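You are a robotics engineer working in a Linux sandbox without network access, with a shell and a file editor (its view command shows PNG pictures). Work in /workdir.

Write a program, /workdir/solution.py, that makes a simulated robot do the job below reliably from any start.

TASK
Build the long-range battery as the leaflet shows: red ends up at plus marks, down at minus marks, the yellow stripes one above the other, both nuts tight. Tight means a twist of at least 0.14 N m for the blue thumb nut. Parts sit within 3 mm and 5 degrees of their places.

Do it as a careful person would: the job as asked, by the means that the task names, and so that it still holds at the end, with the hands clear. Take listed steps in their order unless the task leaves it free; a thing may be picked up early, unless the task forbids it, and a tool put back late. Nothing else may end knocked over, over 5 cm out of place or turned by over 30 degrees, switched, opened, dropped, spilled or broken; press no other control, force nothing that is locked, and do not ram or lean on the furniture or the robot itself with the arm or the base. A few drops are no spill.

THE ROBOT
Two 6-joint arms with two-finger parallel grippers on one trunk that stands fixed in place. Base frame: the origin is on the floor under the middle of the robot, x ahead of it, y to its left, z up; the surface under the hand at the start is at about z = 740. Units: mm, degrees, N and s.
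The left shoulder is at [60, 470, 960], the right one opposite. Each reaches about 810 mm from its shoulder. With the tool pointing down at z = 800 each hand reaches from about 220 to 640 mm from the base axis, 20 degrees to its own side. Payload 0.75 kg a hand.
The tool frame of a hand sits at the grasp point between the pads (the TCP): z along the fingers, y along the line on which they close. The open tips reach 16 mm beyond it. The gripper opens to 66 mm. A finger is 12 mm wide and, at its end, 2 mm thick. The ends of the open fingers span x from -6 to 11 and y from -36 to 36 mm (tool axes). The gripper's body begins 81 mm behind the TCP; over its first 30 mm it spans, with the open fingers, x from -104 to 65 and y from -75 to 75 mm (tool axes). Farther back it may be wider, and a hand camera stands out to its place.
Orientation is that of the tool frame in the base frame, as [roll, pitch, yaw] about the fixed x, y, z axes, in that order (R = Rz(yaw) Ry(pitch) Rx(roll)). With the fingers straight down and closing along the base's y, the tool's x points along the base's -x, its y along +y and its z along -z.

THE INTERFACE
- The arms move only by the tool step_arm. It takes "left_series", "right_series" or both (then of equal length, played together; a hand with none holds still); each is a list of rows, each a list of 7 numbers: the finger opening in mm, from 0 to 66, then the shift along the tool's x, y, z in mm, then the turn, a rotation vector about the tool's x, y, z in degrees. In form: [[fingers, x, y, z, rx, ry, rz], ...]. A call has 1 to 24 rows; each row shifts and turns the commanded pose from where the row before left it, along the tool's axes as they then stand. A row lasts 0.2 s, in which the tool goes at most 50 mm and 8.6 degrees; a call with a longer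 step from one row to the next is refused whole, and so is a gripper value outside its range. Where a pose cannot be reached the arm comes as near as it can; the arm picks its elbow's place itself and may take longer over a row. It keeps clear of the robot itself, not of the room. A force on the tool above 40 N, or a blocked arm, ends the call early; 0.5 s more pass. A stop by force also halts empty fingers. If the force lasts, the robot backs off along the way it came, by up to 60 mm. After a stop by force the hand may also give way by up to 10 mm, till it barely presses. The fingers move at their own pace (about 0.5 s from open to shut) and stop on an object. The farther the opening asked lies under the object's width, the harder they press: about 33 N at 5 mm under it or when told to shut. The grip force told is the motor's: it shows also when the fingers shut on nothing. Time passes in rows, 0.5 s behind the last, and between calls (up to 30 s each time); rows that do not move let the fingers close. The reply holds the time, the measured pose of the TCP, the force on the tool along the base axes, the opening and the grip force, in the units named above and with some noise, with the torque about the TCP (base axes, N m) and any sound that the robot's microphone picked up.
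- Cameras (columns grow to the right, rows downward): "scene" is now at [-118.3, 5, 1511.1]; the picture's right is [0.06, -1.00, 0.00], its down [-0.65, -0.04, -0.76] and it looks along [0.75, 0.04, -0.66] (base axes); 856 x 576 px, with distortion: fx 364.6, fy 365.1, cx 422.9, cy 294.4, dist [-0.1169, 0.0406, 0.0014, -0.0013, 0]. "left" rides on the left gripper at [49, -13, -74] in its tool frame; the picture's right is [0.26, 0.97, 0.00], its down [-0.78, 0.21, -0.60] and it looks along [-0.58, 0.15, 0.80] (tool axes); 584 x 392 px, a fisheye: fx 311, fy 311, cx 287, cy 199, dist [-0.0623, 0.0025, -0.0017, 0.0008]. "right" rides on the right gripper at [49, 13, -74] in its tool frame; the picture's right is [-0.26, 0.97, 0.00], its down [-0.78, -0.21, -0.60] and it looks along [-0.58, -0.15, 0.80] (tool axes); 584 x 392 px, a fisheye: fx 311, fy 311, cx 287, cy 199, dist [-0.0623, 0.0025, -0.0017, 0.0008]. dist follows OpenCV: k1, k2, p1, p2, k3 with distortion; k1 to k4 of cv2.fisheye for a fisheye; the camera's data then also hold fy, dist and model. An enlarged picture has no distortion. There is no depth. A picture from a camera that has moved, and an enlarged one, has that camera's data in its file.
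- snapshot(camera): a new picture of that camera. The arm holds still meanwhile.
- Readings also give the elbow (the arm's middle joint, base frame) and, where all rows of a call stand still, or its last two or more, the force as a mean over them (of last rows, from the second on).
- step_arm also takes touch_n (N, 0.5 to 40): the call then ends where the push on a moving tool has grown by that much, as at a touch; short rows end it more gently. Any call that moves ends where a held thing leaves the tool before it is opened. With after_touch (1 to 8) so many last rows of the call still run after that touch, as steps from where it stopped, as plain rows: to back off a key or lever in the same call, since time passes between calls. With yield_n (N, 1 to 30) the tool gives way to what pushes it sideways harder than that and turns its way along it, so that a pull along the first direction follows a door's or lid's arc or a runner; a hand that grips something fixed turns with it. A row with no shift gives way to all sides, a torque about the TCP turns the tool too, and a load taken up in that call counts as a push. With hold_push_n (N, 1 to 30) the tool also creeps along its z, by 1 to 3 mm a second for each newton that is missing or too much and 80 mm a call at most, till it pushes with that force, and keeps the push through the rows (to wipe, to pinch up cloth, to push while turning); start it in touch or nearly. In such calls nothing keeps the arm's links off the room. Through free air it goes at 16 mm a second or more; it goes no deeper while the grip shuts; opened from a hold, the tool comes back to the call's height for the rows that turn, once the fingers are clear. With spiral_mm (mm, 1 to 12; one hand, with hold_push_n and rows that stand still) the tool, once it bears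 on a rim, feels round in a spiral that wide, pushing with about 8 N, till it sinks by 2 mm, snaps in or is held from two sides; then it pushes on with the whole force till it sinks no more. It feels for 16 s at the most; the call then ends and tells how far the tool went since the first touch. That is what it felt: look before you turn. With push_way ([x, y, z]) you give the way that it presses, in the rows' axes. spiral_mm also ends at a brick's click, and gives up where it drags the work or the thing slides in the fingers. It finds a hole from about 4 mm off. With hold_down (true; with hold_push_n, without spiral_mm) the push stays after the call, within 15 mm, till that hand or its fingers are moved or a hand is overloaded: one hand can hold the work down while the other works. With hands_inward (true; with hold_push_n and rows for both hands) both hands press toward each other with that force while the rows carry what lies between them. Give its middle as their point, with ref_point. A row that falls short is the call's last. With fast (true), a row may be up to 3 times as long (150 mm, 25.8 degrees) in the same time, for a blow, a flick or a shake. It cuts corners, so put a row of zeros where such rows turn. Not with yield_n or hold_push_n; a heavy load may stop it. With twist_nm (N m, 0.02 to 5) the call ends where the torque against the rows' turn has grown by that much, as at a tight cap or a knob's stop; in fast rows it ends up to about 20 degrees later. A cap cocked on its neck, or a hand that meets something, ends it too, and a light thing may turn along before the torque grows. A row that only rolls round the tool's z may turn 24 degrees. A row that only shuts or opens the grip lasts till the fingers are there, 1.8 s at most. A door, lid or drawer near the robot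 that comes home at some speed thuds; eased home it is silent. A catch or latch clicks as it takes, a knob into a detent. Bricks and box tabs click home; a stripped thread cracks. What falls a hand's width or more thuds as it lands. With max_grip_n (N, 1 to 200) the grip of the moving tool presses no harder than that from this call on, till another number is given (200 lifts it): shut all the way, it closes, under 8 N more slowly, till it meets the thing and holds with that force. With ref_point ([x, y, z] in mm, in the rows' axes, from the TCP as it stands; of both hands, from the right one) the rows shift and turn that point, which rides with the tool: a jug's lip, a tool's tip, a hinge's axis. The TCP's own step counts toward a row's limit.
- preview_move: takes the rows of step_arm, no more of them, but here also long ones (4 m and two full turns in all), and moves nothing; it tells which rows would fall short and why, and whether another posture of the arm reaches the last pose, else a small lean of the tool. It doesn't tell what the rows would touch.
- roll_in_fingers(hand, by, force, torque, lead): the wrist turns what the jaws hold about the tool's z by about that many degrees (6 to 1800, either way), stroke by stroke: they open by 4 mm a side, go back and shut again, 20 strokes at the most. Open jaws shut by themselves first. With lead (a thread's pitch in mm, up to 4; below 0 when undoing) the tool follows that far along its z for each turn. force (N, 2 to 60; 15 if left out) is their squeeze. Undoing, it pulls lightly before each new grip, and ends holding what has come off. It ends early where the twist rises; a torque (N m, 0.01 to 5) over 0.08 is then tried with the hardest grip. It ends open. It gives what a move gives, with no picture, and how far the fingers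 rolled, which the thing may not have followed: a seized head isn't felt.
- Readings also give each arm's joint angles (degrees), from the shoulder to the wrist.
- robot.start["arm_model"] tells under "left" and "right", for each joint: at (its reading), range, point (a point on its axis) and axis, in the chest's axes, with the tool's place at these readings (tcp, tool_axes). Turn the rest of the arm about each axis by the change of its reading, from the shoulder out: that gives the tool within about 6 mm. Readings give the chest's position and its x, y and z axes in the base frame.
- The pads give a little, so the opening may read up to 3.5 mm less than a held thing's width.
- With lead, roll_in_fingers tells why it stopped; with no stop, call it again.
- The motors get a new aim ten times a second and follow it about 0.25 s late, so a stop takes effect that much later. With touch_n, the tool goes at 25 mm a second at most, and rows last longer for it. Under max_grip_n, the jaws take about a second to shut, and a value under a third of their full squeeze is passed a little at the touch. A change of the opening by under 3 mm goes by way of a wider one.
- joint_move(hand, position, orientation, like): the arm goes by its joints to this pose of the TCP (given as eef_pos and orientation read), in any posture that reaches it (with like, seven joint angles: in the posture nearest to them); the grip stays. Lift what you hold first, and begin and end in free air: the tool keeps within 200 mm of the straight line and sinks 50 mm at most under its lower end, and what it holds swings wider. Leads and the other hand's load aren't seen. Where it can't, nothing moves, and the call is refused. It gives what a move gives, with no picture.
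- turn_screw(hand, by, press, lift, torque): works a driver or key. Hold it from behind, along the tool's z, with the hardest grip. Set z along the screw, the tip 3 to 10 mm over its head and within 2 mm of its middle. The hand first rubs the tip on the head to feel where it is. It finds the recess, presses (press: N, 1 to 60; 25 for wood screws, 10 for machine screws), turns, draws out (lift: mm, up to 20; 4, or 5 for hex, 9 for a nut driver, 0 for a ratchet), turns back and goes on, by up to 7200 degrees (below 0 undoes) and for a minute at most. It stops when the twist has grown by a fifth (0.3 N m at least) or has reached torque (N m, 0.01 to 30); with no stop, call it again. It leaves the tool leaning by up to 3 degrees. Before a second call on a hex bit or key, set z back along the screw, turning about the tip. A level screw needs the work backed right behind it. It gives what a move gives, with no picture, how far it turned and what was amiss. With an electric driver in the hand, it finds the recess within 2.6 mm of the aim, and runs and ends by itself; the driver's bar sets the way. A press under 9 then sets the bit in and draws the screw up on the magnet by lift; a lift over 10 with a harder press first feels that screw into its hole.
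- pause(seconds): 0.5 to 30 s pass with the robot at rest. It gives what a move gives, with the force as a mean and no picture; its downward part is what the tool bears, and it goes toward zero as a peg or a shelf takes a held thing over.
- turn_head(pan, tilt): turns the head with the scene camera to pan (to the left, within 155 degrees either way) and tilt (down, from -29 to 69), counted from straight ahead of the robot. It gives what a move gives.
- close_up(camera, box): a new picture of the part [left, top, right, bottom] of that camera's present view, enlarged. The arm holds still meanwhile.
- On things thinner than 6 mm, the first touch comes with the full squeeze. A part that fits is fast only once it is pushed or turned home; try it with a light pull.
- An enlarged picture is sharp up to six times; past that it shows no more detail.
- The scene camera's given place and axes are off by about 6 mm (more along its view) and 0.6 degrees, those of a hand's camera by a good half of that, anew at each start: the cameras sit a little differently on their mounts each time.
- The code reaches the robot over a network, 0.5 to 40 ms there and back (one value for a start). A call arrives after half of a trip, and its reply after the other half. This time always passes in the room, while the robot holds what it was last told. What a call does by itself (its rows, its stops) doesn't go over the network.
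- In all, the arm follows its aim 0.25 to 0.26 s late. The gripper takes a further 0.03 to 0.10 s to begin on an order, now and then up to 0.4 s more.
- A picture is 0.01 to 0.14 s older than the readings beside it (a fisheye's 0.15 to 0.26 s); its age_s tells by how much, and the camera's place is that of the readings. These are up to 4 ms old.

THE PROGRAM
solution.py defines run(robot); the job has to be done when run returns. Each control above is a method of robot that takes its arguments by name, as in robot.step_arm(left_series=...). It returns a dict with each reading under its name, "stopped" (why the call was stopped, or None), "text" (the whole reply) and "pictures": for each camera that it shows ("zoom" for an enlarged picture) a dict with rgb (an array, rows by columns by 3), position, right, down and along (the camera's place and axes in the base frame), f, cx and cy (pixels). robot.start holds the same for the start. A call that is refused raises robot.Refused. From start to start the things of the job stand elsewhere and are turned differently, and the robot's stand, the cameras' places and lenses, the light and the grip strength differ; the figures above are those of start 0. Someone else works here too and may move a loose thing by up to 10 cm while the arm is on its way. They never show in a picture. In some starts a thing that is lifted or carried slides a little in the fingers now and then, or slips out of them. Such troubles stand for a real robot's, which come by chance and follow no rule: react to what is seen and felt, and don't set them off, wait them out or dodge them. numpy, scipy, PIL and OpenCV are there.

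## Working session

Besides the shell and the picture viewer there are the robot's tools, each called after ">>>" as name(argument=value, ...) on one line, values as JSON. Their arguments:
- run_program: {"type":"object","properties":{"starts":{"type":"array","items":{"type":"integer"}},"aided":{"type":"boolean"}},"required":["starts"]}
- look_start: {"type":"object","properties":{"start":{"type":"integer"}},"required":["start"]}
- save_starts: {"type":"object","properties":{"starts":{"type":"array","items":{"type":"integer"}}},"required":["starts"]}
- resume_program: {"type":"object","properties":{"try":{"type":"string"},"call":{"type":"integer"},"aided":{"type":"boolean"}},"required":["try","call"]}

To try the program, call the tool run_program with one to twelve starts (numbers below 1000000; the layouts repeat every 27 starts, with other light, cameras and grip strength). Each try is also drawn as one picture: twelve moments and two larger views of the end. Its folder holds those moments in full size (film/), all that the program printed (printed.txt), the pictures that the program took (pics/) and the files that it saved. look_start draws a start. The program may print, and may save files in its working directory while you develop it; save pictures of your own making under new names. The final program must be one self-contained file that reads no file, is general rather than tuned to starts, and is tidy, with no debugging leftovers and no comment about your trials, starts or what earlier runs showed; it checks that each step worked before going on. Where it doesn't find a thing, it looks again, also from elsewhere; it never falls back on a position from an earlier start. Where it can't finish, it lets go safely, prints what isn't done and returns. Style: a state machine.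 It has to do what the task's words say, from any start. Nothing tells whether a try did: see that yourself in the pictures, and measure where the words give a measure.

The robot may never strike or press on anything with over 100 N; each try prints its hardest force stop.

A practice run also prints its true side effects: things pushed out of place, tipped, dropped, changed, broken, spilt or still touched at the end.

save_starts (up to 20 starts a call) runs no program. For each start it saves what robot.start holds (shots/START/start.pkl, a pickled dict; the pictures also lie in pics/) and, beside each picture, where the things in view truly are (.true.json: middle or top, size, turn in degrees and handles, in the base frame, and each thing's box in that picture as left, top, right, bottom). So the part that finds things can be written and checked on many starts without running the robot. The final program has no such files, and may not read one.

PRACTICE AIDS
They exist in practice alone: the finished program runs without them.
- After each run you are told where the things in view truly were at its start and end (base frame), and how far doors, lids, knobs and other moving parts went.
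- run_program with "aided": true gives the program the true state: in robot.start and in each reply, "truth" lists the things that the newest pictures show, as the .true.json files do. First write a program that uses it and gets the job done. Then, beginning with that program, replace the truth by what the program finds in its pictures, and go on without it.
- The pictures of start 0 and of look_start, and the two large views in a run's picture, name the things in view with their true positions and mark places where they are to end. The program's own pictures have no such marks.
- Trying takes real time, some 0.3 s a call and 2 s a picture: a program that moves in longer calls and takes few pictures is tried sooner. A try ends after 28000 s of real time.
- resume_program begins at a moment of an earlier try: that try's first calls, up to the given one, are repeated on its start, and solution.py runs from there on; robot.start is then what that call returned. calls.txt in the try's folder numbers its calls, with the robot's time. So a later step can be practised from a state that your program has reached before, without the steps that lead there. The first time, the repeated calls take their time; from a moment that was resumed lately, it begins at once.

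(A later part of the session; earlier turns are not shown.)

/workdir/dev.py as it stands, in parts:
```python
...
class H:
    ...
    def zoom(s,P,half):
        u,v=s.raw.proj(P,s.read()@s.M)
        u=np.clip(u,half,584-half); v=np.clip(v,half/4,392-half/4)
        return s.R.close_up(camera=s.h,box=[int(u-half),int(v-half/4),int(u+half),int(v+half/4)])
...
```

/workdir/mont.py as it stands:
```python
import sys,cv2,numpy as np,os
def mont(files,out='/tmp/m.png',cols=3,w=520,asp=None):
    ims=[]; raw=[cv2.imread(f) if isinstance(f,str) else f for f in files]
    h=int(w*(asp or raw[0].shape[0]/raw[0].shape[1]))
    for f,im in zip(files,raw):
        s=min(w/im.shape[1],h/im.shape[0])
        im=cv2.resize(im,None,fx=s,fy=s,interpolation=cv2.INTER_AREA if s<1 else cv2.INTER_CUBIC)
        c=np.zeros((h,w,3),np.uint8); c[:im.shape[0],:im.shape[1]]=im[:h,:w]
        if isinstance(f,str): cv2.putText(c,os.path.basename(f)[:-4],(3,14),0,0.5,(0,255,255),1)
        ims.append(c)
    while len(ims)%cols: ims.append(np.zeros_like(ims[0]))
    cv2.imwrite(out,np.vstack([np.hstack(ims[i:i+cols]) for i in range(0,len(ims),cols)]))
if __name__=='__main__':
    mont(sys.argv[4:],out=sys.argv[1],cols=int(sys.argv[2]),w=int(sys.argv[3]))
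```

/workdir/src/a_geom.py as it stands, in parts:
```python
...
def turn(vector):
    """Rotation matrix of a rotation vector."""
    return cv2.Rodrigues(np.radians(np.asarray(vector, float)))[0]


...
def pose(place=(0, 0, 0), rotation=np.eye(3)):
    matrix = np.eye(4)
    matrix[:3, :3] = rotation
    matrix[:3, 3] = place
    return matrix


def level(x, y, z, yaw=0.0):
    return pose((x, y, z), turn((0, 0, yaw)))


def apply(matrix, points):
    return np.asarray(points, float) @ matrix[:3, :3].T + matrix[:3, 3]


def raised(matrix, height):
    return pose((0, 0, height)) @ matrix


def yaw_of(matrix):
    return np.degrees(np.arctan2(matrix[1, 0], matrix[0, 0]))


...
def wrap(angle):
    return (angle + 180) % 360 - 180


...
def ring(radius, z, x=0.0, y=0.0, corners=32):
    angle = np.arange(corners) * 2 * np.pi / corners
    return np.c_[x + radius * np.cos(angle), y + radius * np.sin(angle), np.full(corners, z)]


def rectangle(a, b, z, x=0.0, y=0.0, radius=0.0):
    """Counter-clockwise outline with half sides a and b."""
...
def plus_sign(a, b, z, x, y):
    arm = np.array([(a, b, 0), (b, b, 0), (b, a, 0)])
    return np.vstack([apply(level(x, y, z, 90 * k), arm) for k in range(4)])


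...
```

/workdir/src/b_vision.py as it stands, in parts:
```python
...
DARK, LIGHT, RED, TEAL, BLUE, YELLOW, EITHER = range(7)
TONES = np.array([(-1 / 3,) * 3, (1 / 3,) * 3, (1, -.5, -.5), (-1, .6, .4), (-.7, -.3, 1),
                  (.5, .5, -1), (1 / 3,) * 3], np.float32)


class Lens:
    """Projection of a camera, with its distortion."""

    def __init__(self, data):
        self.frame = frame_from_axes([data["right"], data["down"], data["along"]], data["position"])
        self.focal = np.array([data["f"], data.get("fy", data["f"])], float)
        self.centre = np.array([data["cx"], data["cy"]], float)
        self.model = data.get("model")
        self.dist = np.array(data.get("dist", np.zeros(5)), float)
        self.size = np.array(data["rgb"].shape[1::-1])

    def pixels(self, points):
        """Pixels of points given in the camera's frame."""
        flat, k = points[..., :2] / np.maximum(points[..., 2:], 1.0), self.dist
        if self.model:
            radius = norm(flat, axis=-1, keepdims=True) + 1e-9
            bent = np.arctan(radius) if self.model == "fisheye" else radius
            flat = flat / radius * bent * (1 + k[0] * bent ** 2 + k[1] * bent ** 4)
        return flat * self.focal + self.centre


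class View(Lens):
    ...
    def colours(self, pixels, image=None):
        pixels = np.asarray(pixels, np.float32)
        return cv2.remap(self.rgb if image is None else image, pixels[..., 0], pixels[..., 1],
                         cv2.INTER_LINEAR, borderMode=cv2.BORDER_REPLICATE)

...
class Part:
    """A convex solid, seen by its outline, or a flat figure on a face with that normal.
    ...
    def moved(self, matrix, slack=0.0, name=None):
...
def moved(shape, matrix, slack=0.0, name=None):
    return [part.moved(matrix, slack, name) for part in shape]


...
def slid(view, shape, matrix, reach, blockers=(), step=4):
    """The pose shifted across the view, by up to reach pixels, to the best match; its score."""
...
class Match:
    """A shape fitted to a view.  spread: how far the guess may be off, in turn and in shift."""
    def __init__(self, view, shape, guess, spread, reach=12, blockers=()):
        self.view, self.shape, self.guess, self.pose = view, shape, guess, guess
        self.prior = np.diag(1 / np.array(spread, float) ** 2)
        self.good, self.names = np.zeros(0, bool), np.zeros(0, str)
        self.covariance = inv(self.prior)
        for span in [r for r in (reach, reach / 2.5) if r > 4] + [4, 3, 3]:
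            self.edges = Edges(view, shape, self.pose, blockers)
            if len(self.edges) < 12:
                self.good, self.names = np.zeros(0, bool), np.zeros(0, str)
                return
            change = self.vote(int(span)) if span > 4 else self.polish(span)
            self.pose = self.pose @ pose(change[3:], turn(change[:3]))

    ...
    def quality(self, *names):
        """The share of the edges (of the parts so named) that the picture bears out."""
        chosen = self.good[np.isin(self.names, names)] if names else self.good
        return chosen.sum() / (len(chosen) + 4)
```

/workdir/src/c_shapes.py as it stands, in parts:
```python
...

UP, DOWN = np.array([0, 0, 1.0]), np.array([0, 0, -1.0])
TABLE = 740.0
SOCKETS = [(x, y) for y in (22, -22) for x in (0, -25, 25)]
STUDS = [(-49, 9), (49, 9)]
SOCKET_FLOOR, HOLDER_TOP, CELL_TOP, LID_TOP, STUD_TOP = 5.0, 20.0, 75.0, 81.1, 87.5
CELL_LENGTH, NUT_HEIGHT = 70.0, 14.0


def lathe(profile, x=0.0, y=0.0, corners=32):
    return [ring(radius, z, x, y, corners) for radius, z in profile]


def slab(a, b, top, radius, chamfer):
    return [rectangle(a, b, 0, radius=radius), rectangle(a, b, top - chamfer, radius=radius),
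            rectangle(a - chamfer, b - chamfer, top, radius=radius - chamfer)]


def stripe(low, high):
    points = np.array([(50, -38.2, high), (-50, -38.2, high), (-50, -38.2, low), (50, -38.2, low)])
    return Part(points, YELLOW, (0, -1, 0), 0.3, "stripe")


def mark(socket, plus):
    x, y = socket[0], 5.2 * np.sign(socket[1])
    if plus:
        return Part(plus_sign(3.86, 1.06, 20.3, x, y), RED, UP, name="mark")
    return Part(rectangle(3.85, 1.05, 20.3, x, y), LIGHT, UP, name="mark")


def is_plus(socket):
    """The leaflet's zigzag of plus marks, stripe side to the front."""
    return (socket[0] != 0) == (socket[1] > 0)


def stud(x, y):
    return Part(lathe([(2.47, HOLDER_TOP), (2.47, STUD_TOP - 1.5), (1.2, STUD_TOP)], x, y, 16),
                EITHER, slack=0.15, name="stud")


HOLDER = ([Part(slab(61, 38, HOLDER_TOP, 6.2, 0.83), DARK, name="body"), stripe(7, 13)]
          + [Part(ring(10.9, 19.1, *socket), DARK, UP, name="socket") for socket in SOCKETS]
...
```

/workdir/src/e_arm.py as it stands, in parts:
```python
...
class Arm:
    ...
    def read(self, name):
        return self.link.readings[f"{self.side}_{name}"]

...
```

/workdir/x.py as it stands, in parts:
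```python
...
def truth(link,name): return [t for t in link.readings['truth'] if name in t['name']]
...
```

View /tmp/m.png

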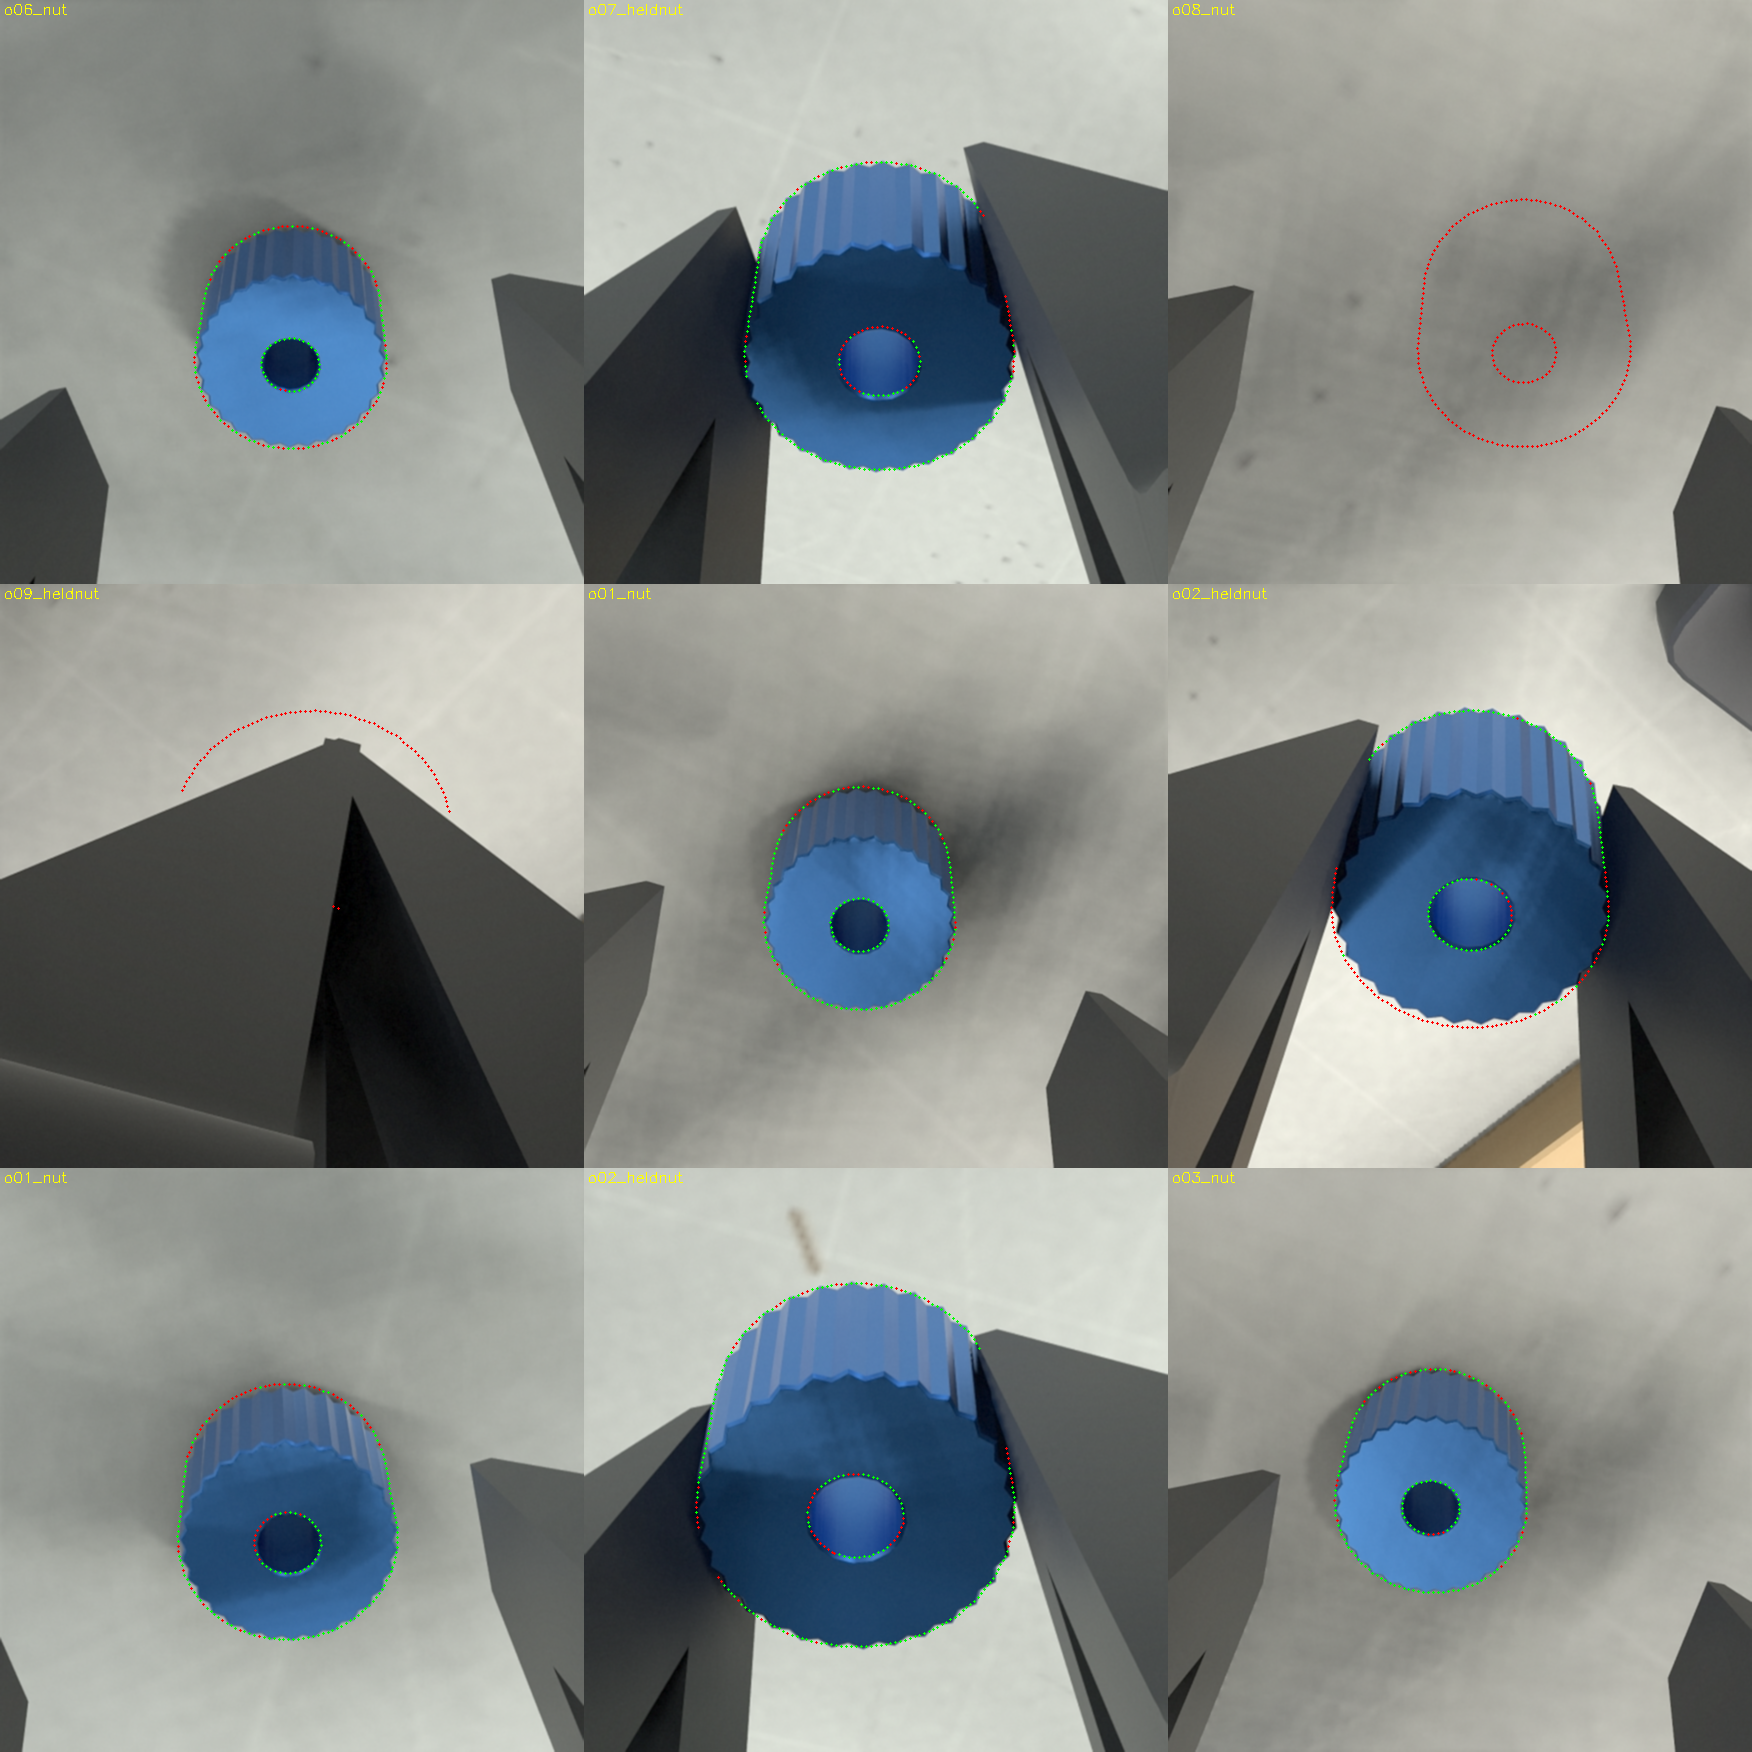

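```bash
cd /workdir && mkdir -p old && cp -r src old/src1 && python3 - <<'E'
p='src/c_shapes.py'; s=open(p).read()
a=s.index('UP, DOWN'); b=s.index('def lathe')
s=s[:a]+'''UP, DOWN = np.array([0, 0, 1.0]), np.array([0, 0, -1.0])
TABLE = 740.0
SOCKETS = [(x, y) for y in (22, -22) for x in (0, -25, 25)]
STUDS = [(-49, 9), (49, 9)]
RACK_HOLES = (-42, 0, 42)
SOCKET_FLOOR, HOLDER_TOP, CELL_TOP, LID_TOP, STUD_TOP = 5.0, 20.0, 75.0, 81.1, 87.5
CELL_LENGTH, NUT_HEIGHT = 70.0, 14.0
FLIP = pose((0, 0, CELL_LENGTH), turn((180, 0, 0)))
TELLTALES = ("mark", "stud", "hole", "plug", "stripe")      # they tell a part from itself turned round


'''+s[b:]
s=s.replace('''def stripe(low, high):
    points = np.array([(50, -38.2, high), (-50, -38.2, high), (-50, -38.2, low), (50, -38.2, low)])
    return Part(points, YELLOW, (0, -1, 0), 0.3, "stripe")


def mark(socket, plus):
    x, y = socket[0], 5.2 * np.sign(socket[1])
    if plus:
        return Part(plus_sign(3.86, 1.06, 20.3, x, y), RED, UP, name="mark")
    return Part(rectangle(3.85, 1.05, 20.3, x, y), LIGHT, UP, name="mark")


def is_plus(socket):
    """The leaflet's zigzag of plus marks, stripe side to the front."""
    return (socket[0] != 0) == (socket[1] > 0)
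''','''def mark_place(socket):
    return socket[0], 5.2 * np.sign(socket[1]), 20.3


def mark(socket):
    """The mark beside a socket, in the leaflet's zigzag."""
    x, y, z = mark_place(socket)
    if (x != 0) == (y > 0):
        return Part(plus_sign(3.86, 1.06, z, x, y), RED, UP, name="mark")
    return Part(rectangle(3.85, 1.05, z, x, y), LIGHT, UP, name="mark")
''')
a=s.index('HOLDER = (')
s=s[:a]+'''HOLDER_SHAPE = ([Part(slab(61, 38, HOLDER_TOP, 6.2, 0.83), DARK, name="body")]
                + [Part(ring(10.9, 19.1, *socket), DARK, UP, name="socket") for socket in SOCKETS]
                + [mark(socket) for socket in SOCKETS] + [stud(*place) for place in STUDS])
LID_SHAPE = ([Part(slab(61, 38.05, 6.1, 6.3, 1.0), DARK, name="plate"),
              Part(box((50, -50), (-38.2,), (4.6, 0.8))[[0, 2, 3, 1]], YELLOW, (0, -1, 0), 0.3, "stripe"),
              Part(rectangle(15, 15, 22.1), TEAL, UP, name="label"),
              Part([rectangle(18, 20, 6.1, radius=2), rectangle(18, 20, 20, radius=2),
                    rectangle(17.4, 19.4, 21.4, radius=1.4), rectangle(16, 18, 22)], EITHER, slack=0.3, name="block"),
              Part(box((-7.8, 7.8), (-19.9, -24.4), (9.3, 17)), YELLOW, slack=0.3, name="plug")]
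             + [Part(ring(2.87, 5.3, *place), DARK, UP, name="hole") for place in STUDS])
CELL_SHAPE = [Part(lathe([(9.7, 0), (10.5, 0.8), (10.5, 56.55)]), TEAL, name="sleeve"),
              Part(lathe([(10.5, 56.55), (10.5, 68.7), (9.7, 69.5)]), RED, name="band"),
              Part(ring(4.5, 69.7), TEAL, UP, name="button"), Part(ring(7.9, 0), RED, DOWN, name="base")]
RACK_SHAPE = ([Part(slab(66, 26, 20, 4, 1), YELLOW, slack=0.6, name="body")]
              + [Part(ring(11.3, 19.5, x), DARK, UP, 0.5, "socket") for x in RACK_HOLES])
NUT_SHAPE = [Part(lathe([(8.9, 0), (9.3, 0.6), (9.3, 13.4), (8.9, NUT_HEIGHT)]), BLUE, slack=0.35, name="knurl"),
             Part(ring(2.9, 13.4), EITHER, UP, 0.2, "bore"), Part(ring(2.9, 0.6), EITHER, DOWN, 0.2, "bore")]
FINGER = np.array([(-1.6, -0.06, 16.0), (8.42, -0.06, 15.9), (-1.24, 1.62, 16.93), (8.08, 1.62, 16.84),
                   (-15.75, 3.83, -23.86), (17.58, 3.83, -24.19), (-14.3, 19.94, -23.87), (16.15, 19.94, -24.17)])
HAND_BODY = [Part(box((-104, 65), (-75, 75), (-81, -220)), None), Part(box((30, 68), (-35, 35), (-70, -81)), None)]


def fingers(opening):
    """The finger ends in the tool frame, and their roots as a mere screen."""
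    parts = []
    for side in (-1, 1):
        root = np.vstack([FINGER[4:] + (0, 0, 2), box((-27, 26), (7, 36), (-60, -81))])
        for points, tone in ((FINGER, DARK), (root * (1.1, 1, 1) + (0, -0.6, 0), None)):
            parts.append(Part((points + (0, opening / 2, 0)) * (1, side, 1), tone, name="finger"))
    return parts


def column(radius, low, high, x=0.0, y=0.0):
    heights = np.linspace(low, high, int((high - low) / 9) + 2)
    return np.vstack(lathe([(radius, z) for z in heights], x, y, 10 if radius > 5 else 4))


def sheet(a, b, z):
    return box(np.linspace(-a, a, int(a / 4.5) + 2), np.linspace(-b, b, int(b / 4.5) + 2), (z,))


def downward(yaw, lean=0.0):
    """Fingers down; a lean below zero takes the hand's body toward its camera's side."""
    return turn((0, 0, yaw)) @ turn((0, 180 + lean, 0))


def pinch(point, pad, yaw, lean, floor=None):
    """The tool's pose that puts a point of the pads on a part's point; with `floor`, at the
    height that keeps the fingertips so far up."""
    rotation = downward(yaw, lean)
    place = np.array(point, float) - rotation @ pad
    if floor is not None:
        place[2] = floor - (FINGER[:2] @ rotation.T)[:, 2].min()
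    return pose(place, rotation)


class Kind:
    """A sort of part.  Its frame stands on the middle of its underside as it is built in.

    cloud: points that the hand must keep off.  grasps: the tool's poses in that frame.
    openings: of the fingers, to take it and to let it go.  widths: what a good grip reads.
    rim, seat: its heights in the holder where it first meets its place and where it rests.
    """

    def __init__(self, name, shape, cloud, grasps=(), openings=(), widths=(), round_=False, rim=0.0, seat=0.0):
        self.name, self.shape, self.cloud, self.grasps = name, shape, cloud, np.array(grasps)
        self.openings, self.widths, self.round, self.rim, self.seat = openings, widths, round_, rim, seat


LEANS = (0, -8, -15, -22, -29, -36, -43, -50, -57)
CELL = dict(cloud=column(10.5, 0, CELL_LENGTH), openings=(40, 28), widths=(17.5, 23), round_=True,
            grasps=[pinch((0, 0, 61), (3, 0, 8), 0, lean) for lean in LEANS], rim=HOLDER_TOP, seat=SOCKET_FLOOR)
RED_UP = Kind("red-up cell", CELL_SHAPE, **CELL)
RED_DOWN = Kind("red-down cell", moved(CELL_SHAPE, FLIP), **CELL)
LID = Kind("lid", LID_SHAPE, np.vstack([sheet(61, 38, 6), sheet(18, 21, 22)]),
           [pinch((0, y, 0), (3.4, 0, 12), yaw, lean, 10.5) for lean in range(-45, 40, 10)
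            for yaw, y in ((90, 0), (-90, 0), (0, -2), (180, -2))], (60, 54), (32, 47), False, 87.0, CELL_TOP)
NUT = Kind("nut", NUT_SHAPE, column(9.6, 0, NUT_HEIGHT),
           [pinch((0, 0, 0), (1.2, 0, 11), 0, lean, 2.8) for lean in LEANS], (36, 30), (15, 20.5), True, 88.0, 84.0)
HOLDER = Kind("holder", HOLDER_SHAPE,
              np.vstack([sheet(61, 38, HOLDER_TOP)] + [column(2.5, HOLDER_TOP, STUD_TOP, *at) for at in STUDS]),
              [pinch((*at, 66), (3, 0, 9), yaw, lean) for at in STUDS for yaw in range(0, 360, 15) for lean in LEANS],
              (26, 22), (2, 7))
RACK = Kind("rack", RACK_SHAPE, sheet(66, 26, 20))


class Thing:
    """A part at a pose."""

    def __init__(self, kind, matrix):
        self.kind, self.pose = kind, matrix

    def within(self, frame):
        return Thing(self.kind, frame @ self.pose)

    def shape(self, slack=0.0, name=None):
        return moved(self.kind.shape, self.pose, slack, name)

    def cloud(self):
        return apply(self.kind.cloud_pose if False else self.pose, self.kind.cloud)
'''
s=s.replace('self.kind.cloud_pose if False else self.pose','self.pose')
open(p,'w').write(s)
p='src/b_vision.py'; s=open(p).read()
s+='''
    def merit(self):
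        return self.quality() + self.quality(*TELLTALES)
'''
s=s.replace('''

class Lens:''','''
TELLTALES = ("mark", "stud", "hole", "plug", "stripe")      # they tell a part from itself turned round


class Lens:''',1).replace('np.float32)\n\nTELL','np.float32)\nTELL')
open(p,'w').write(s)
p='src/c_shapes.py'; s=open(p).read()
s=s.replace('''TELLTALES = ("mark", "stud", "hole", "plug", "stripe")      # they tell a part from itself turned round
''','')
open(p,'w').write(s)
E
cat > src/d_scene.py <<'E'


# ---------------------------------------------------------------- the map of the bench

GRID_STEP = 2.0
GRID = np.stack(np.meshgrid(np.arange(170, 800, GRID_STEP), np.arange(-500, 680, GRID_STEP), indexing="ij"), -1)


def ramp(value, start, end):
    return np.clip((value - start) / (end - start), 0, 1)


def gap(a, b):
    """Level distance between two poses."""
    return norm(a[:2, 3] - b[:2, 3])


def grid_index(points):
    return np.rint((np.asarray(points)[..., :2] - GRID[0, 0]) / GRID_STEP).astype(np.int32)


def value_at(image, points):
    index = grid_index(points).clip(0, np.array(image.shape) - 1)
    return image[index[..., 0], index[..., 1]]


def colour_maps(view):
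    """How much each pixel looks like the table, or like one of the parts' colours."""
    def basis(pixels):
        u, v = np.moveaxis(pixels / 400 - 1, -1, 0)
        return np.stack([u ** 0, u, v, u * u, u * v, v * v], -1)

    logs = np.log(view.rgb + 4)
    pixels = view.pixels(apply(inv(view.frame), box(range(270, 670, 8), range(-420, 570, 8), (TABLE,))))
    pixels = pixels[view.inside(pixels)]
    samples = view.colours(pixels[None], logs)[0]
    plain = norm(samples - np.median(samples, 0), axis=1) < 0.4
    for _ in range(4):
        fit = np.linalg.lstsq(basis(pixels[plain]), samples[plain], rcond=None)[0]
        plain = norm(samples - basis(pixels) @ fit, axis=1) < 0.2
    table = basis(np.stack(np.meshgrid(*map(np.arange, view.size)), -1)) @ fit
    relative = (logs - table.clip(samples[plain].min(0), samples[plain].max(0))).astype(np.float32)
    light, red, blue = relative.mean(2), relative[..., 0] - relative[..., 1], relative[..., 2] - relative[..., 1]
    hue = np.hypot(red, blue)
    return {"table": ramp(light, -0.6, -0.4) * ramp(hue, 0.22, 0.12),
            "dark": ramp(light, -0.45, -0.7) * ramp(hue, 0.4, 0.25),
            "red": ramp(red, 0.35, 0.7) * ramp(blue, -0.35, -0.2),
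            "teal": ramp(red, -0.12, -0.3) * ramp(blue, 0.35, 0.2),
            "blue": ramp(blue, 0.25, 0.45) * ramp(red, -0.2, -0.4),
            "wood": ramp(blue, -0.14, -0.28) * ramp(red, 0.75, 0.55) * ramp(red, 0.02, 0.12)}


def patch(image, outer, inner=None, yaw=0.0):
    """Mean of a map over a disc (radius) or a rectangle (half sides), less an inner one."""
    reach = int(norm(np.atleast_1d(outer)) / GRID_STEP) + 1
    steps = np.arange(-reach, reach + 1) * GRID_STEP
    points = np.stack(np.meshgrid(steps, steps, indexing="ij"), -1) @ turn((0, 0, yaw))[:2, :2]

    def within(size):
        return norm(points, axis=2) <= size if np.isscalar(size) else (np.abs(points) <= size).all(2)

    kernel = (within(outer) & ~(within(inner) if inner else np.False_)).astype(np.float32)
    return cv2.filter2D(image, -1, kernel / kernel.sum())


def peaks(scores, least, apart, count):
    """Places and yaws of the best scores; `scores` holds a map for each yaw."""
    stack, found = np.array(list(scores.values())), []
    best, yaws = stack.max(0), np.array(list(scores))[stack.argmax(0)]
    while len(found) < count and best.max() > least:
        at = np.unravel_index(best.argmax(), best.shape)
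        found.append(level(*GRID[at], TABLE, yaws[at]))
        best[norm(GRID - GRID[at], axis=2) < apart] = 0
    return found


class Survey:
    """Finds the things on the table: their colours propose places, their edges confirm them."""

    def __init__(self, views):
        self.views, self.maps = views, [colour_maps(view) for view in views]

    def layer(self, z, *colours):
        """These colours as they appear on the level plane z above the table."""
        total, weight = np.zeros(GRID.shape[:2], np.float32), np.full(GRID.shape[:2], 1e-3, np.float32)
        points = np.dstack([GRID, np.full(GRID.shape[:2], TABLE + z)])
        for view, maps in zip(self.views, self.maps):
            pixels = view.pixels(apply(inv(view.frame), points))
            seen = view.inside(pixels)
            total += seen * view.colours(pixels, np.minimum(sum(maps[name] for name in colours), 1))
            weight += seen
        return total / weight

    def facing(self, place):
        """The view that shows a place most nearly in its middle."""
        return min(self.views, key=lambda view: np.abs(
            view.pixels(apply(inv(view.frame), place[:3, 3])) / view.size - 0.5).max())

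    def confirm(self, shape, guesses, least, spread=(0.1, 0.1, 0.1, 5, 5, 0.1), search=0, blockers=()):
        """The poses, best first, at which the shape fits with at least that quality."""
        found = []
        for guess in guesses:
            view = self.facing(guess)
            back = inv(view.frame)
            if search:
                shifted = view.frame @ slid(view, shape, back @ guess, search, step=2)[0]
                ray = shifted[:3, 3] - view.frame[:3, 3]
                guess = pose(ray * (guess[2, 3] - shifted[2, 3]) / ray[2]) @ shifted
            match = Match(view, shape, back @ guess, spread, 9, moved(blockers, back))
            if match.quality() >= least:
                found.append((match.merit(), view.frame @ match.pose))
        return [matrix for _, matrix in sorted(found, key=lambda pair: -pair[0])]

    def plates(self, z, *colours):
        """Where something of the size of the holder or the lid shows, either way round."""
        inside, dark = self.layer(z, *colours), self.layer(z, "dark")
        scores = {yaw: patch(inside, (57, 34), yaw=yaw) - patch(dark, (80, 57), (68, 45), yaw)
                  for yaw in range(0, 180, 6)}
        return [at @ level(0, 0, 0, yaw) for at in peaks(scores, 0.45, 70, 4) for yaw in (0, 180)]

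    def holder(self, shape, last):
        """The holder with all that is built into it, or None."""
        spread = (0.1, 0.1, 3, 5, 5, 0.1)
        found = [] if last is None else self.confirm(shape, [last], 0.6, spread, 16)
        if not found:
            guesses = self.plates(14, "dark", "red", "teal") + ([] if last is None else [last])
            if last is not None:
                guesses += [pose((*at[:2, 3], TABLE), last[:3, :3]) for at in guesses[::2]]
            found = self.confirm(shape, guesses, 0.45, spread, 40)
        return found[0] if found else None

    def loose_things(self, holder):
        wood, blue = self.layer(14, "wood"), self.layer(8, "blue")
        scores = {yaw: patch(wood, (66, 26), yaw=yaw) - patch(wood, (84, 44), (74, 34), yaw)
                  for yaw in range(0, 180, 6)}
        racks = self.confirm(RACK.shape, peaks(scores, 0.35, 50, 2), 0.25, (0.1, 0.1, 3, 5, 5, 0.1))
        lids = [at for at in self.plates(6, "dark", "teal") if gap(at, holder) > 70]
        things = [Thing(RACK, at) for at in racks]
        things += [Thing(LID, at) for at in self.confirm(LID.shape, lids, 0.55, (0.1, 0.1, 3, 5, 5, 0.1))[:1]]
        sleeve = patch(self.layer(30, "teal") + self.layer(50, "teal"), 7) / 2
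        for hole in [rack @ level(x, 0, SOCKET_FLOOR) for rack in racks for x in RACK_HOLES]:
            if value_at(sleeve, hole[:3, 3]) > 0.6:
                found = self.confirm(RED_DOWN.shape, [hole], 0.4, blockers=moved(RACK.shape[:1], raised(hole, -5)))
                things += [Thing(RED_DOWN, at) for at in found]
        sleeve, cap = patch(self.layer(5, "teal") + self.layer(25, "teal"), 7) / 2, patch(self.layer(68, "red"), 10, 5)
        cells = peaks({0: np.minimum(sleeve, cap) + sleeve * cap}, 0.6, 19, 12)
        nuts = peaks({0: patch(blue, 9) - 2 * patch(blue, 22, 16)}, 0.3, 18, 8)
        for kind, guesses, least in ((RED_UP, cells, 0.45), (NUT, nuts, 0.4)):
            for at in self.confirm(kind.shape, guesses, least):
                outside = (np.abs(apply(inv(holder), at[:3, 3])[:2]) > (63, 40)).any()
                if outside and all(gap(at, thing.pose) > 15 for thing in things):
                    things.append(Thing(kind, at))
        return things


class Ground:
    """The table apart from the job's things: how far each place is from its edges and from
    other objects, and a slope over whatever stands at the back, the leaflet above all."""

    def __init__(self, survey, things):
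        clutter = (survey.layer(0, "table") < 0.75).astype(np.uint8)
        for thing in things:
            eye, points = survey.facing(thing.pose).frame[:3, 3], thing.cloud()
            shadow = eye + (points - eye) * (TABLE - eye[2]) / (points[:, 2:] - eye[2])
            outline = cv2.convexHull(grid_index(np.vstack([points, shadow]))[:, ::-1].copy())
            cv2.fillConvexPoly(clutter, outline, 0)
            cv2.polylines(clutter, [outline], True, 0, 9)
        _, labels, sizes, _ = cv2.connectedComponentsWithStats(cv2.dilate(clutter, np.ones((3, 3))))
        large = (sizes[:, 2:4].max(1) * GRID_STEP > 70)[labels] & (labels > 0)
        self.room = GRID_STEP * cv2.distanceTransform((~large).astype(np.uint8), cv2.DIST_L2, 3)
        self.depth = GRID_STEP * np.maximum.accumulate(large & (GRID[..., 0] > 560), axis=0).cumsum(0)
        behind = ((self.depth > 0) & (self.depth < 90))[::4, ::8]
        self.backdrop = np.c_[GRID[::4, ::8][behind] - (15, 0), TABLE + 3.2 * self.depth[::4, ::8][behind]]

    def bears(self, thing):
        """False for what is merely drawn on the leaflet."""
        return value_at(self.depth, thing.pose[:3, 3]) < 20
E
cat > t15.py <<'E'
from lib import *
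import time
def load(s):
    d=glob.glob(f'runs/02[23]_start{s}')[0]; T=json.load(open(d+'/truth.json')); fs=sorted(glob.glob(d+'/pics/*zoom.png'))
    return [view(f[:-4]) for f in fs],T
def draw(things,G=None,extra=()):
    im=np.full(GRID.shape[:2]+(3,),255,np.uint8)
    if G is not None: im[G.room<1]=170; im[G.depth>0]=(im[G.depth>0]*(.8,.9,.7)).astype(np.uint8)
    col={'holder':(0,0,0),'lid':(200,0,200),'rack':(0,120,200),'nut':(255,0,0),'red-up cell':(0,0,255),'red-down cell':(160,160,0)}
    for t in things:
        for p in grid_index(t.cloud()): cv2.circle(im,(int(p[1]),int(p[0])),1,col[t.kind.name],-1)
    for t in extra:
        cv2.polylines(im,[cv2.convexHull(grid_index(t.cloud())[:,::-1].copy())],True,(0,200,0),2)
    return im[::-1,::-1].copy()
if __name__=='__main__':
  ims=[]; out={}
  for s in range(14):
    vs,T=load(s); t0=time.time(); S=Survey(vs[:2]); H=S.holder(HOLDER.shape,None); th=[Thing(HOLDER,H)]+S.loose_things(H); G=Ground(S,[t for t in th if t.kind is not NUT]); th=[t for t in th if G.bears(t)]
    e=lambda k,P: wrap(yaw_of(P)-[t for t in T if k in t['name']][0]['yaw']).round()
    print(s,[sum(t.kind is k for t in th) for k in (RACK,LID,RED_UP,RED_DOWN,NUT)],e('holder',H),[e('lid',t.pose) for t in th if t.kind is LID],len(G.backdrop),round(time.time()-t0,1))
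    ims.append(draw(th,G)); out[s]=([(t.kind.name,t.pose) for t in th],G.__dict__)
  mont(ims,cols=4,w=470); pickle.dump(out,open('layouts.pkl','wb'))
E
python3 t15.py
```

```text
0 [2, 1, 3, 3, 2] 1.0 [np.float64(0.0)] 413 2.2
1 [2, 1, 3, 3, 2] -0.0 [np.float64(-0.0)] 312 2.2
2 [2, 1, 3, 3, 2] -0.0 [np.float64(-0.0)] 330 2.1
3 [2, 1, 3, 3, 2] 0.0 [np.float64(-0.0)] 274 2.0
4 [2, 1, 3, 3, 2] -0.0 [np.float64(0.0)] 402 2.1
5 [2, 1, 3, 3, 2] 0.0 [np.float64(-0.0)] 399 2.1
6 [2, 1, 3, 3, 2] 0.0 [np.float64(-0.0)] 426 2.2
7 [2, 1, 3, 3, 2] -0.0 [np.float64(1.0)] 328 2.1
8 [2, 1, 3, 3, 2] 1.0 [np.float64(1.0)] 393 2.1
9 [2, 1, 3, 3, 2] -0.0 [np.float64(-0.0)] 414 2.1
10 [2, 1, 3, 3, 2] 0.0 [np.float64(0.0)] 440 2.0
11 [2, 1, 3, 3, 2] -0.0 [np.float64(1.0)] 431 2.1
12 [2, 1, 3, 3, 2] 1.0 [np.float64(-0.0)] 462 2.1
13 [2, 1, 3, 3, 2] -0.0 [np.float64(-1.0)] 154 2.1
```

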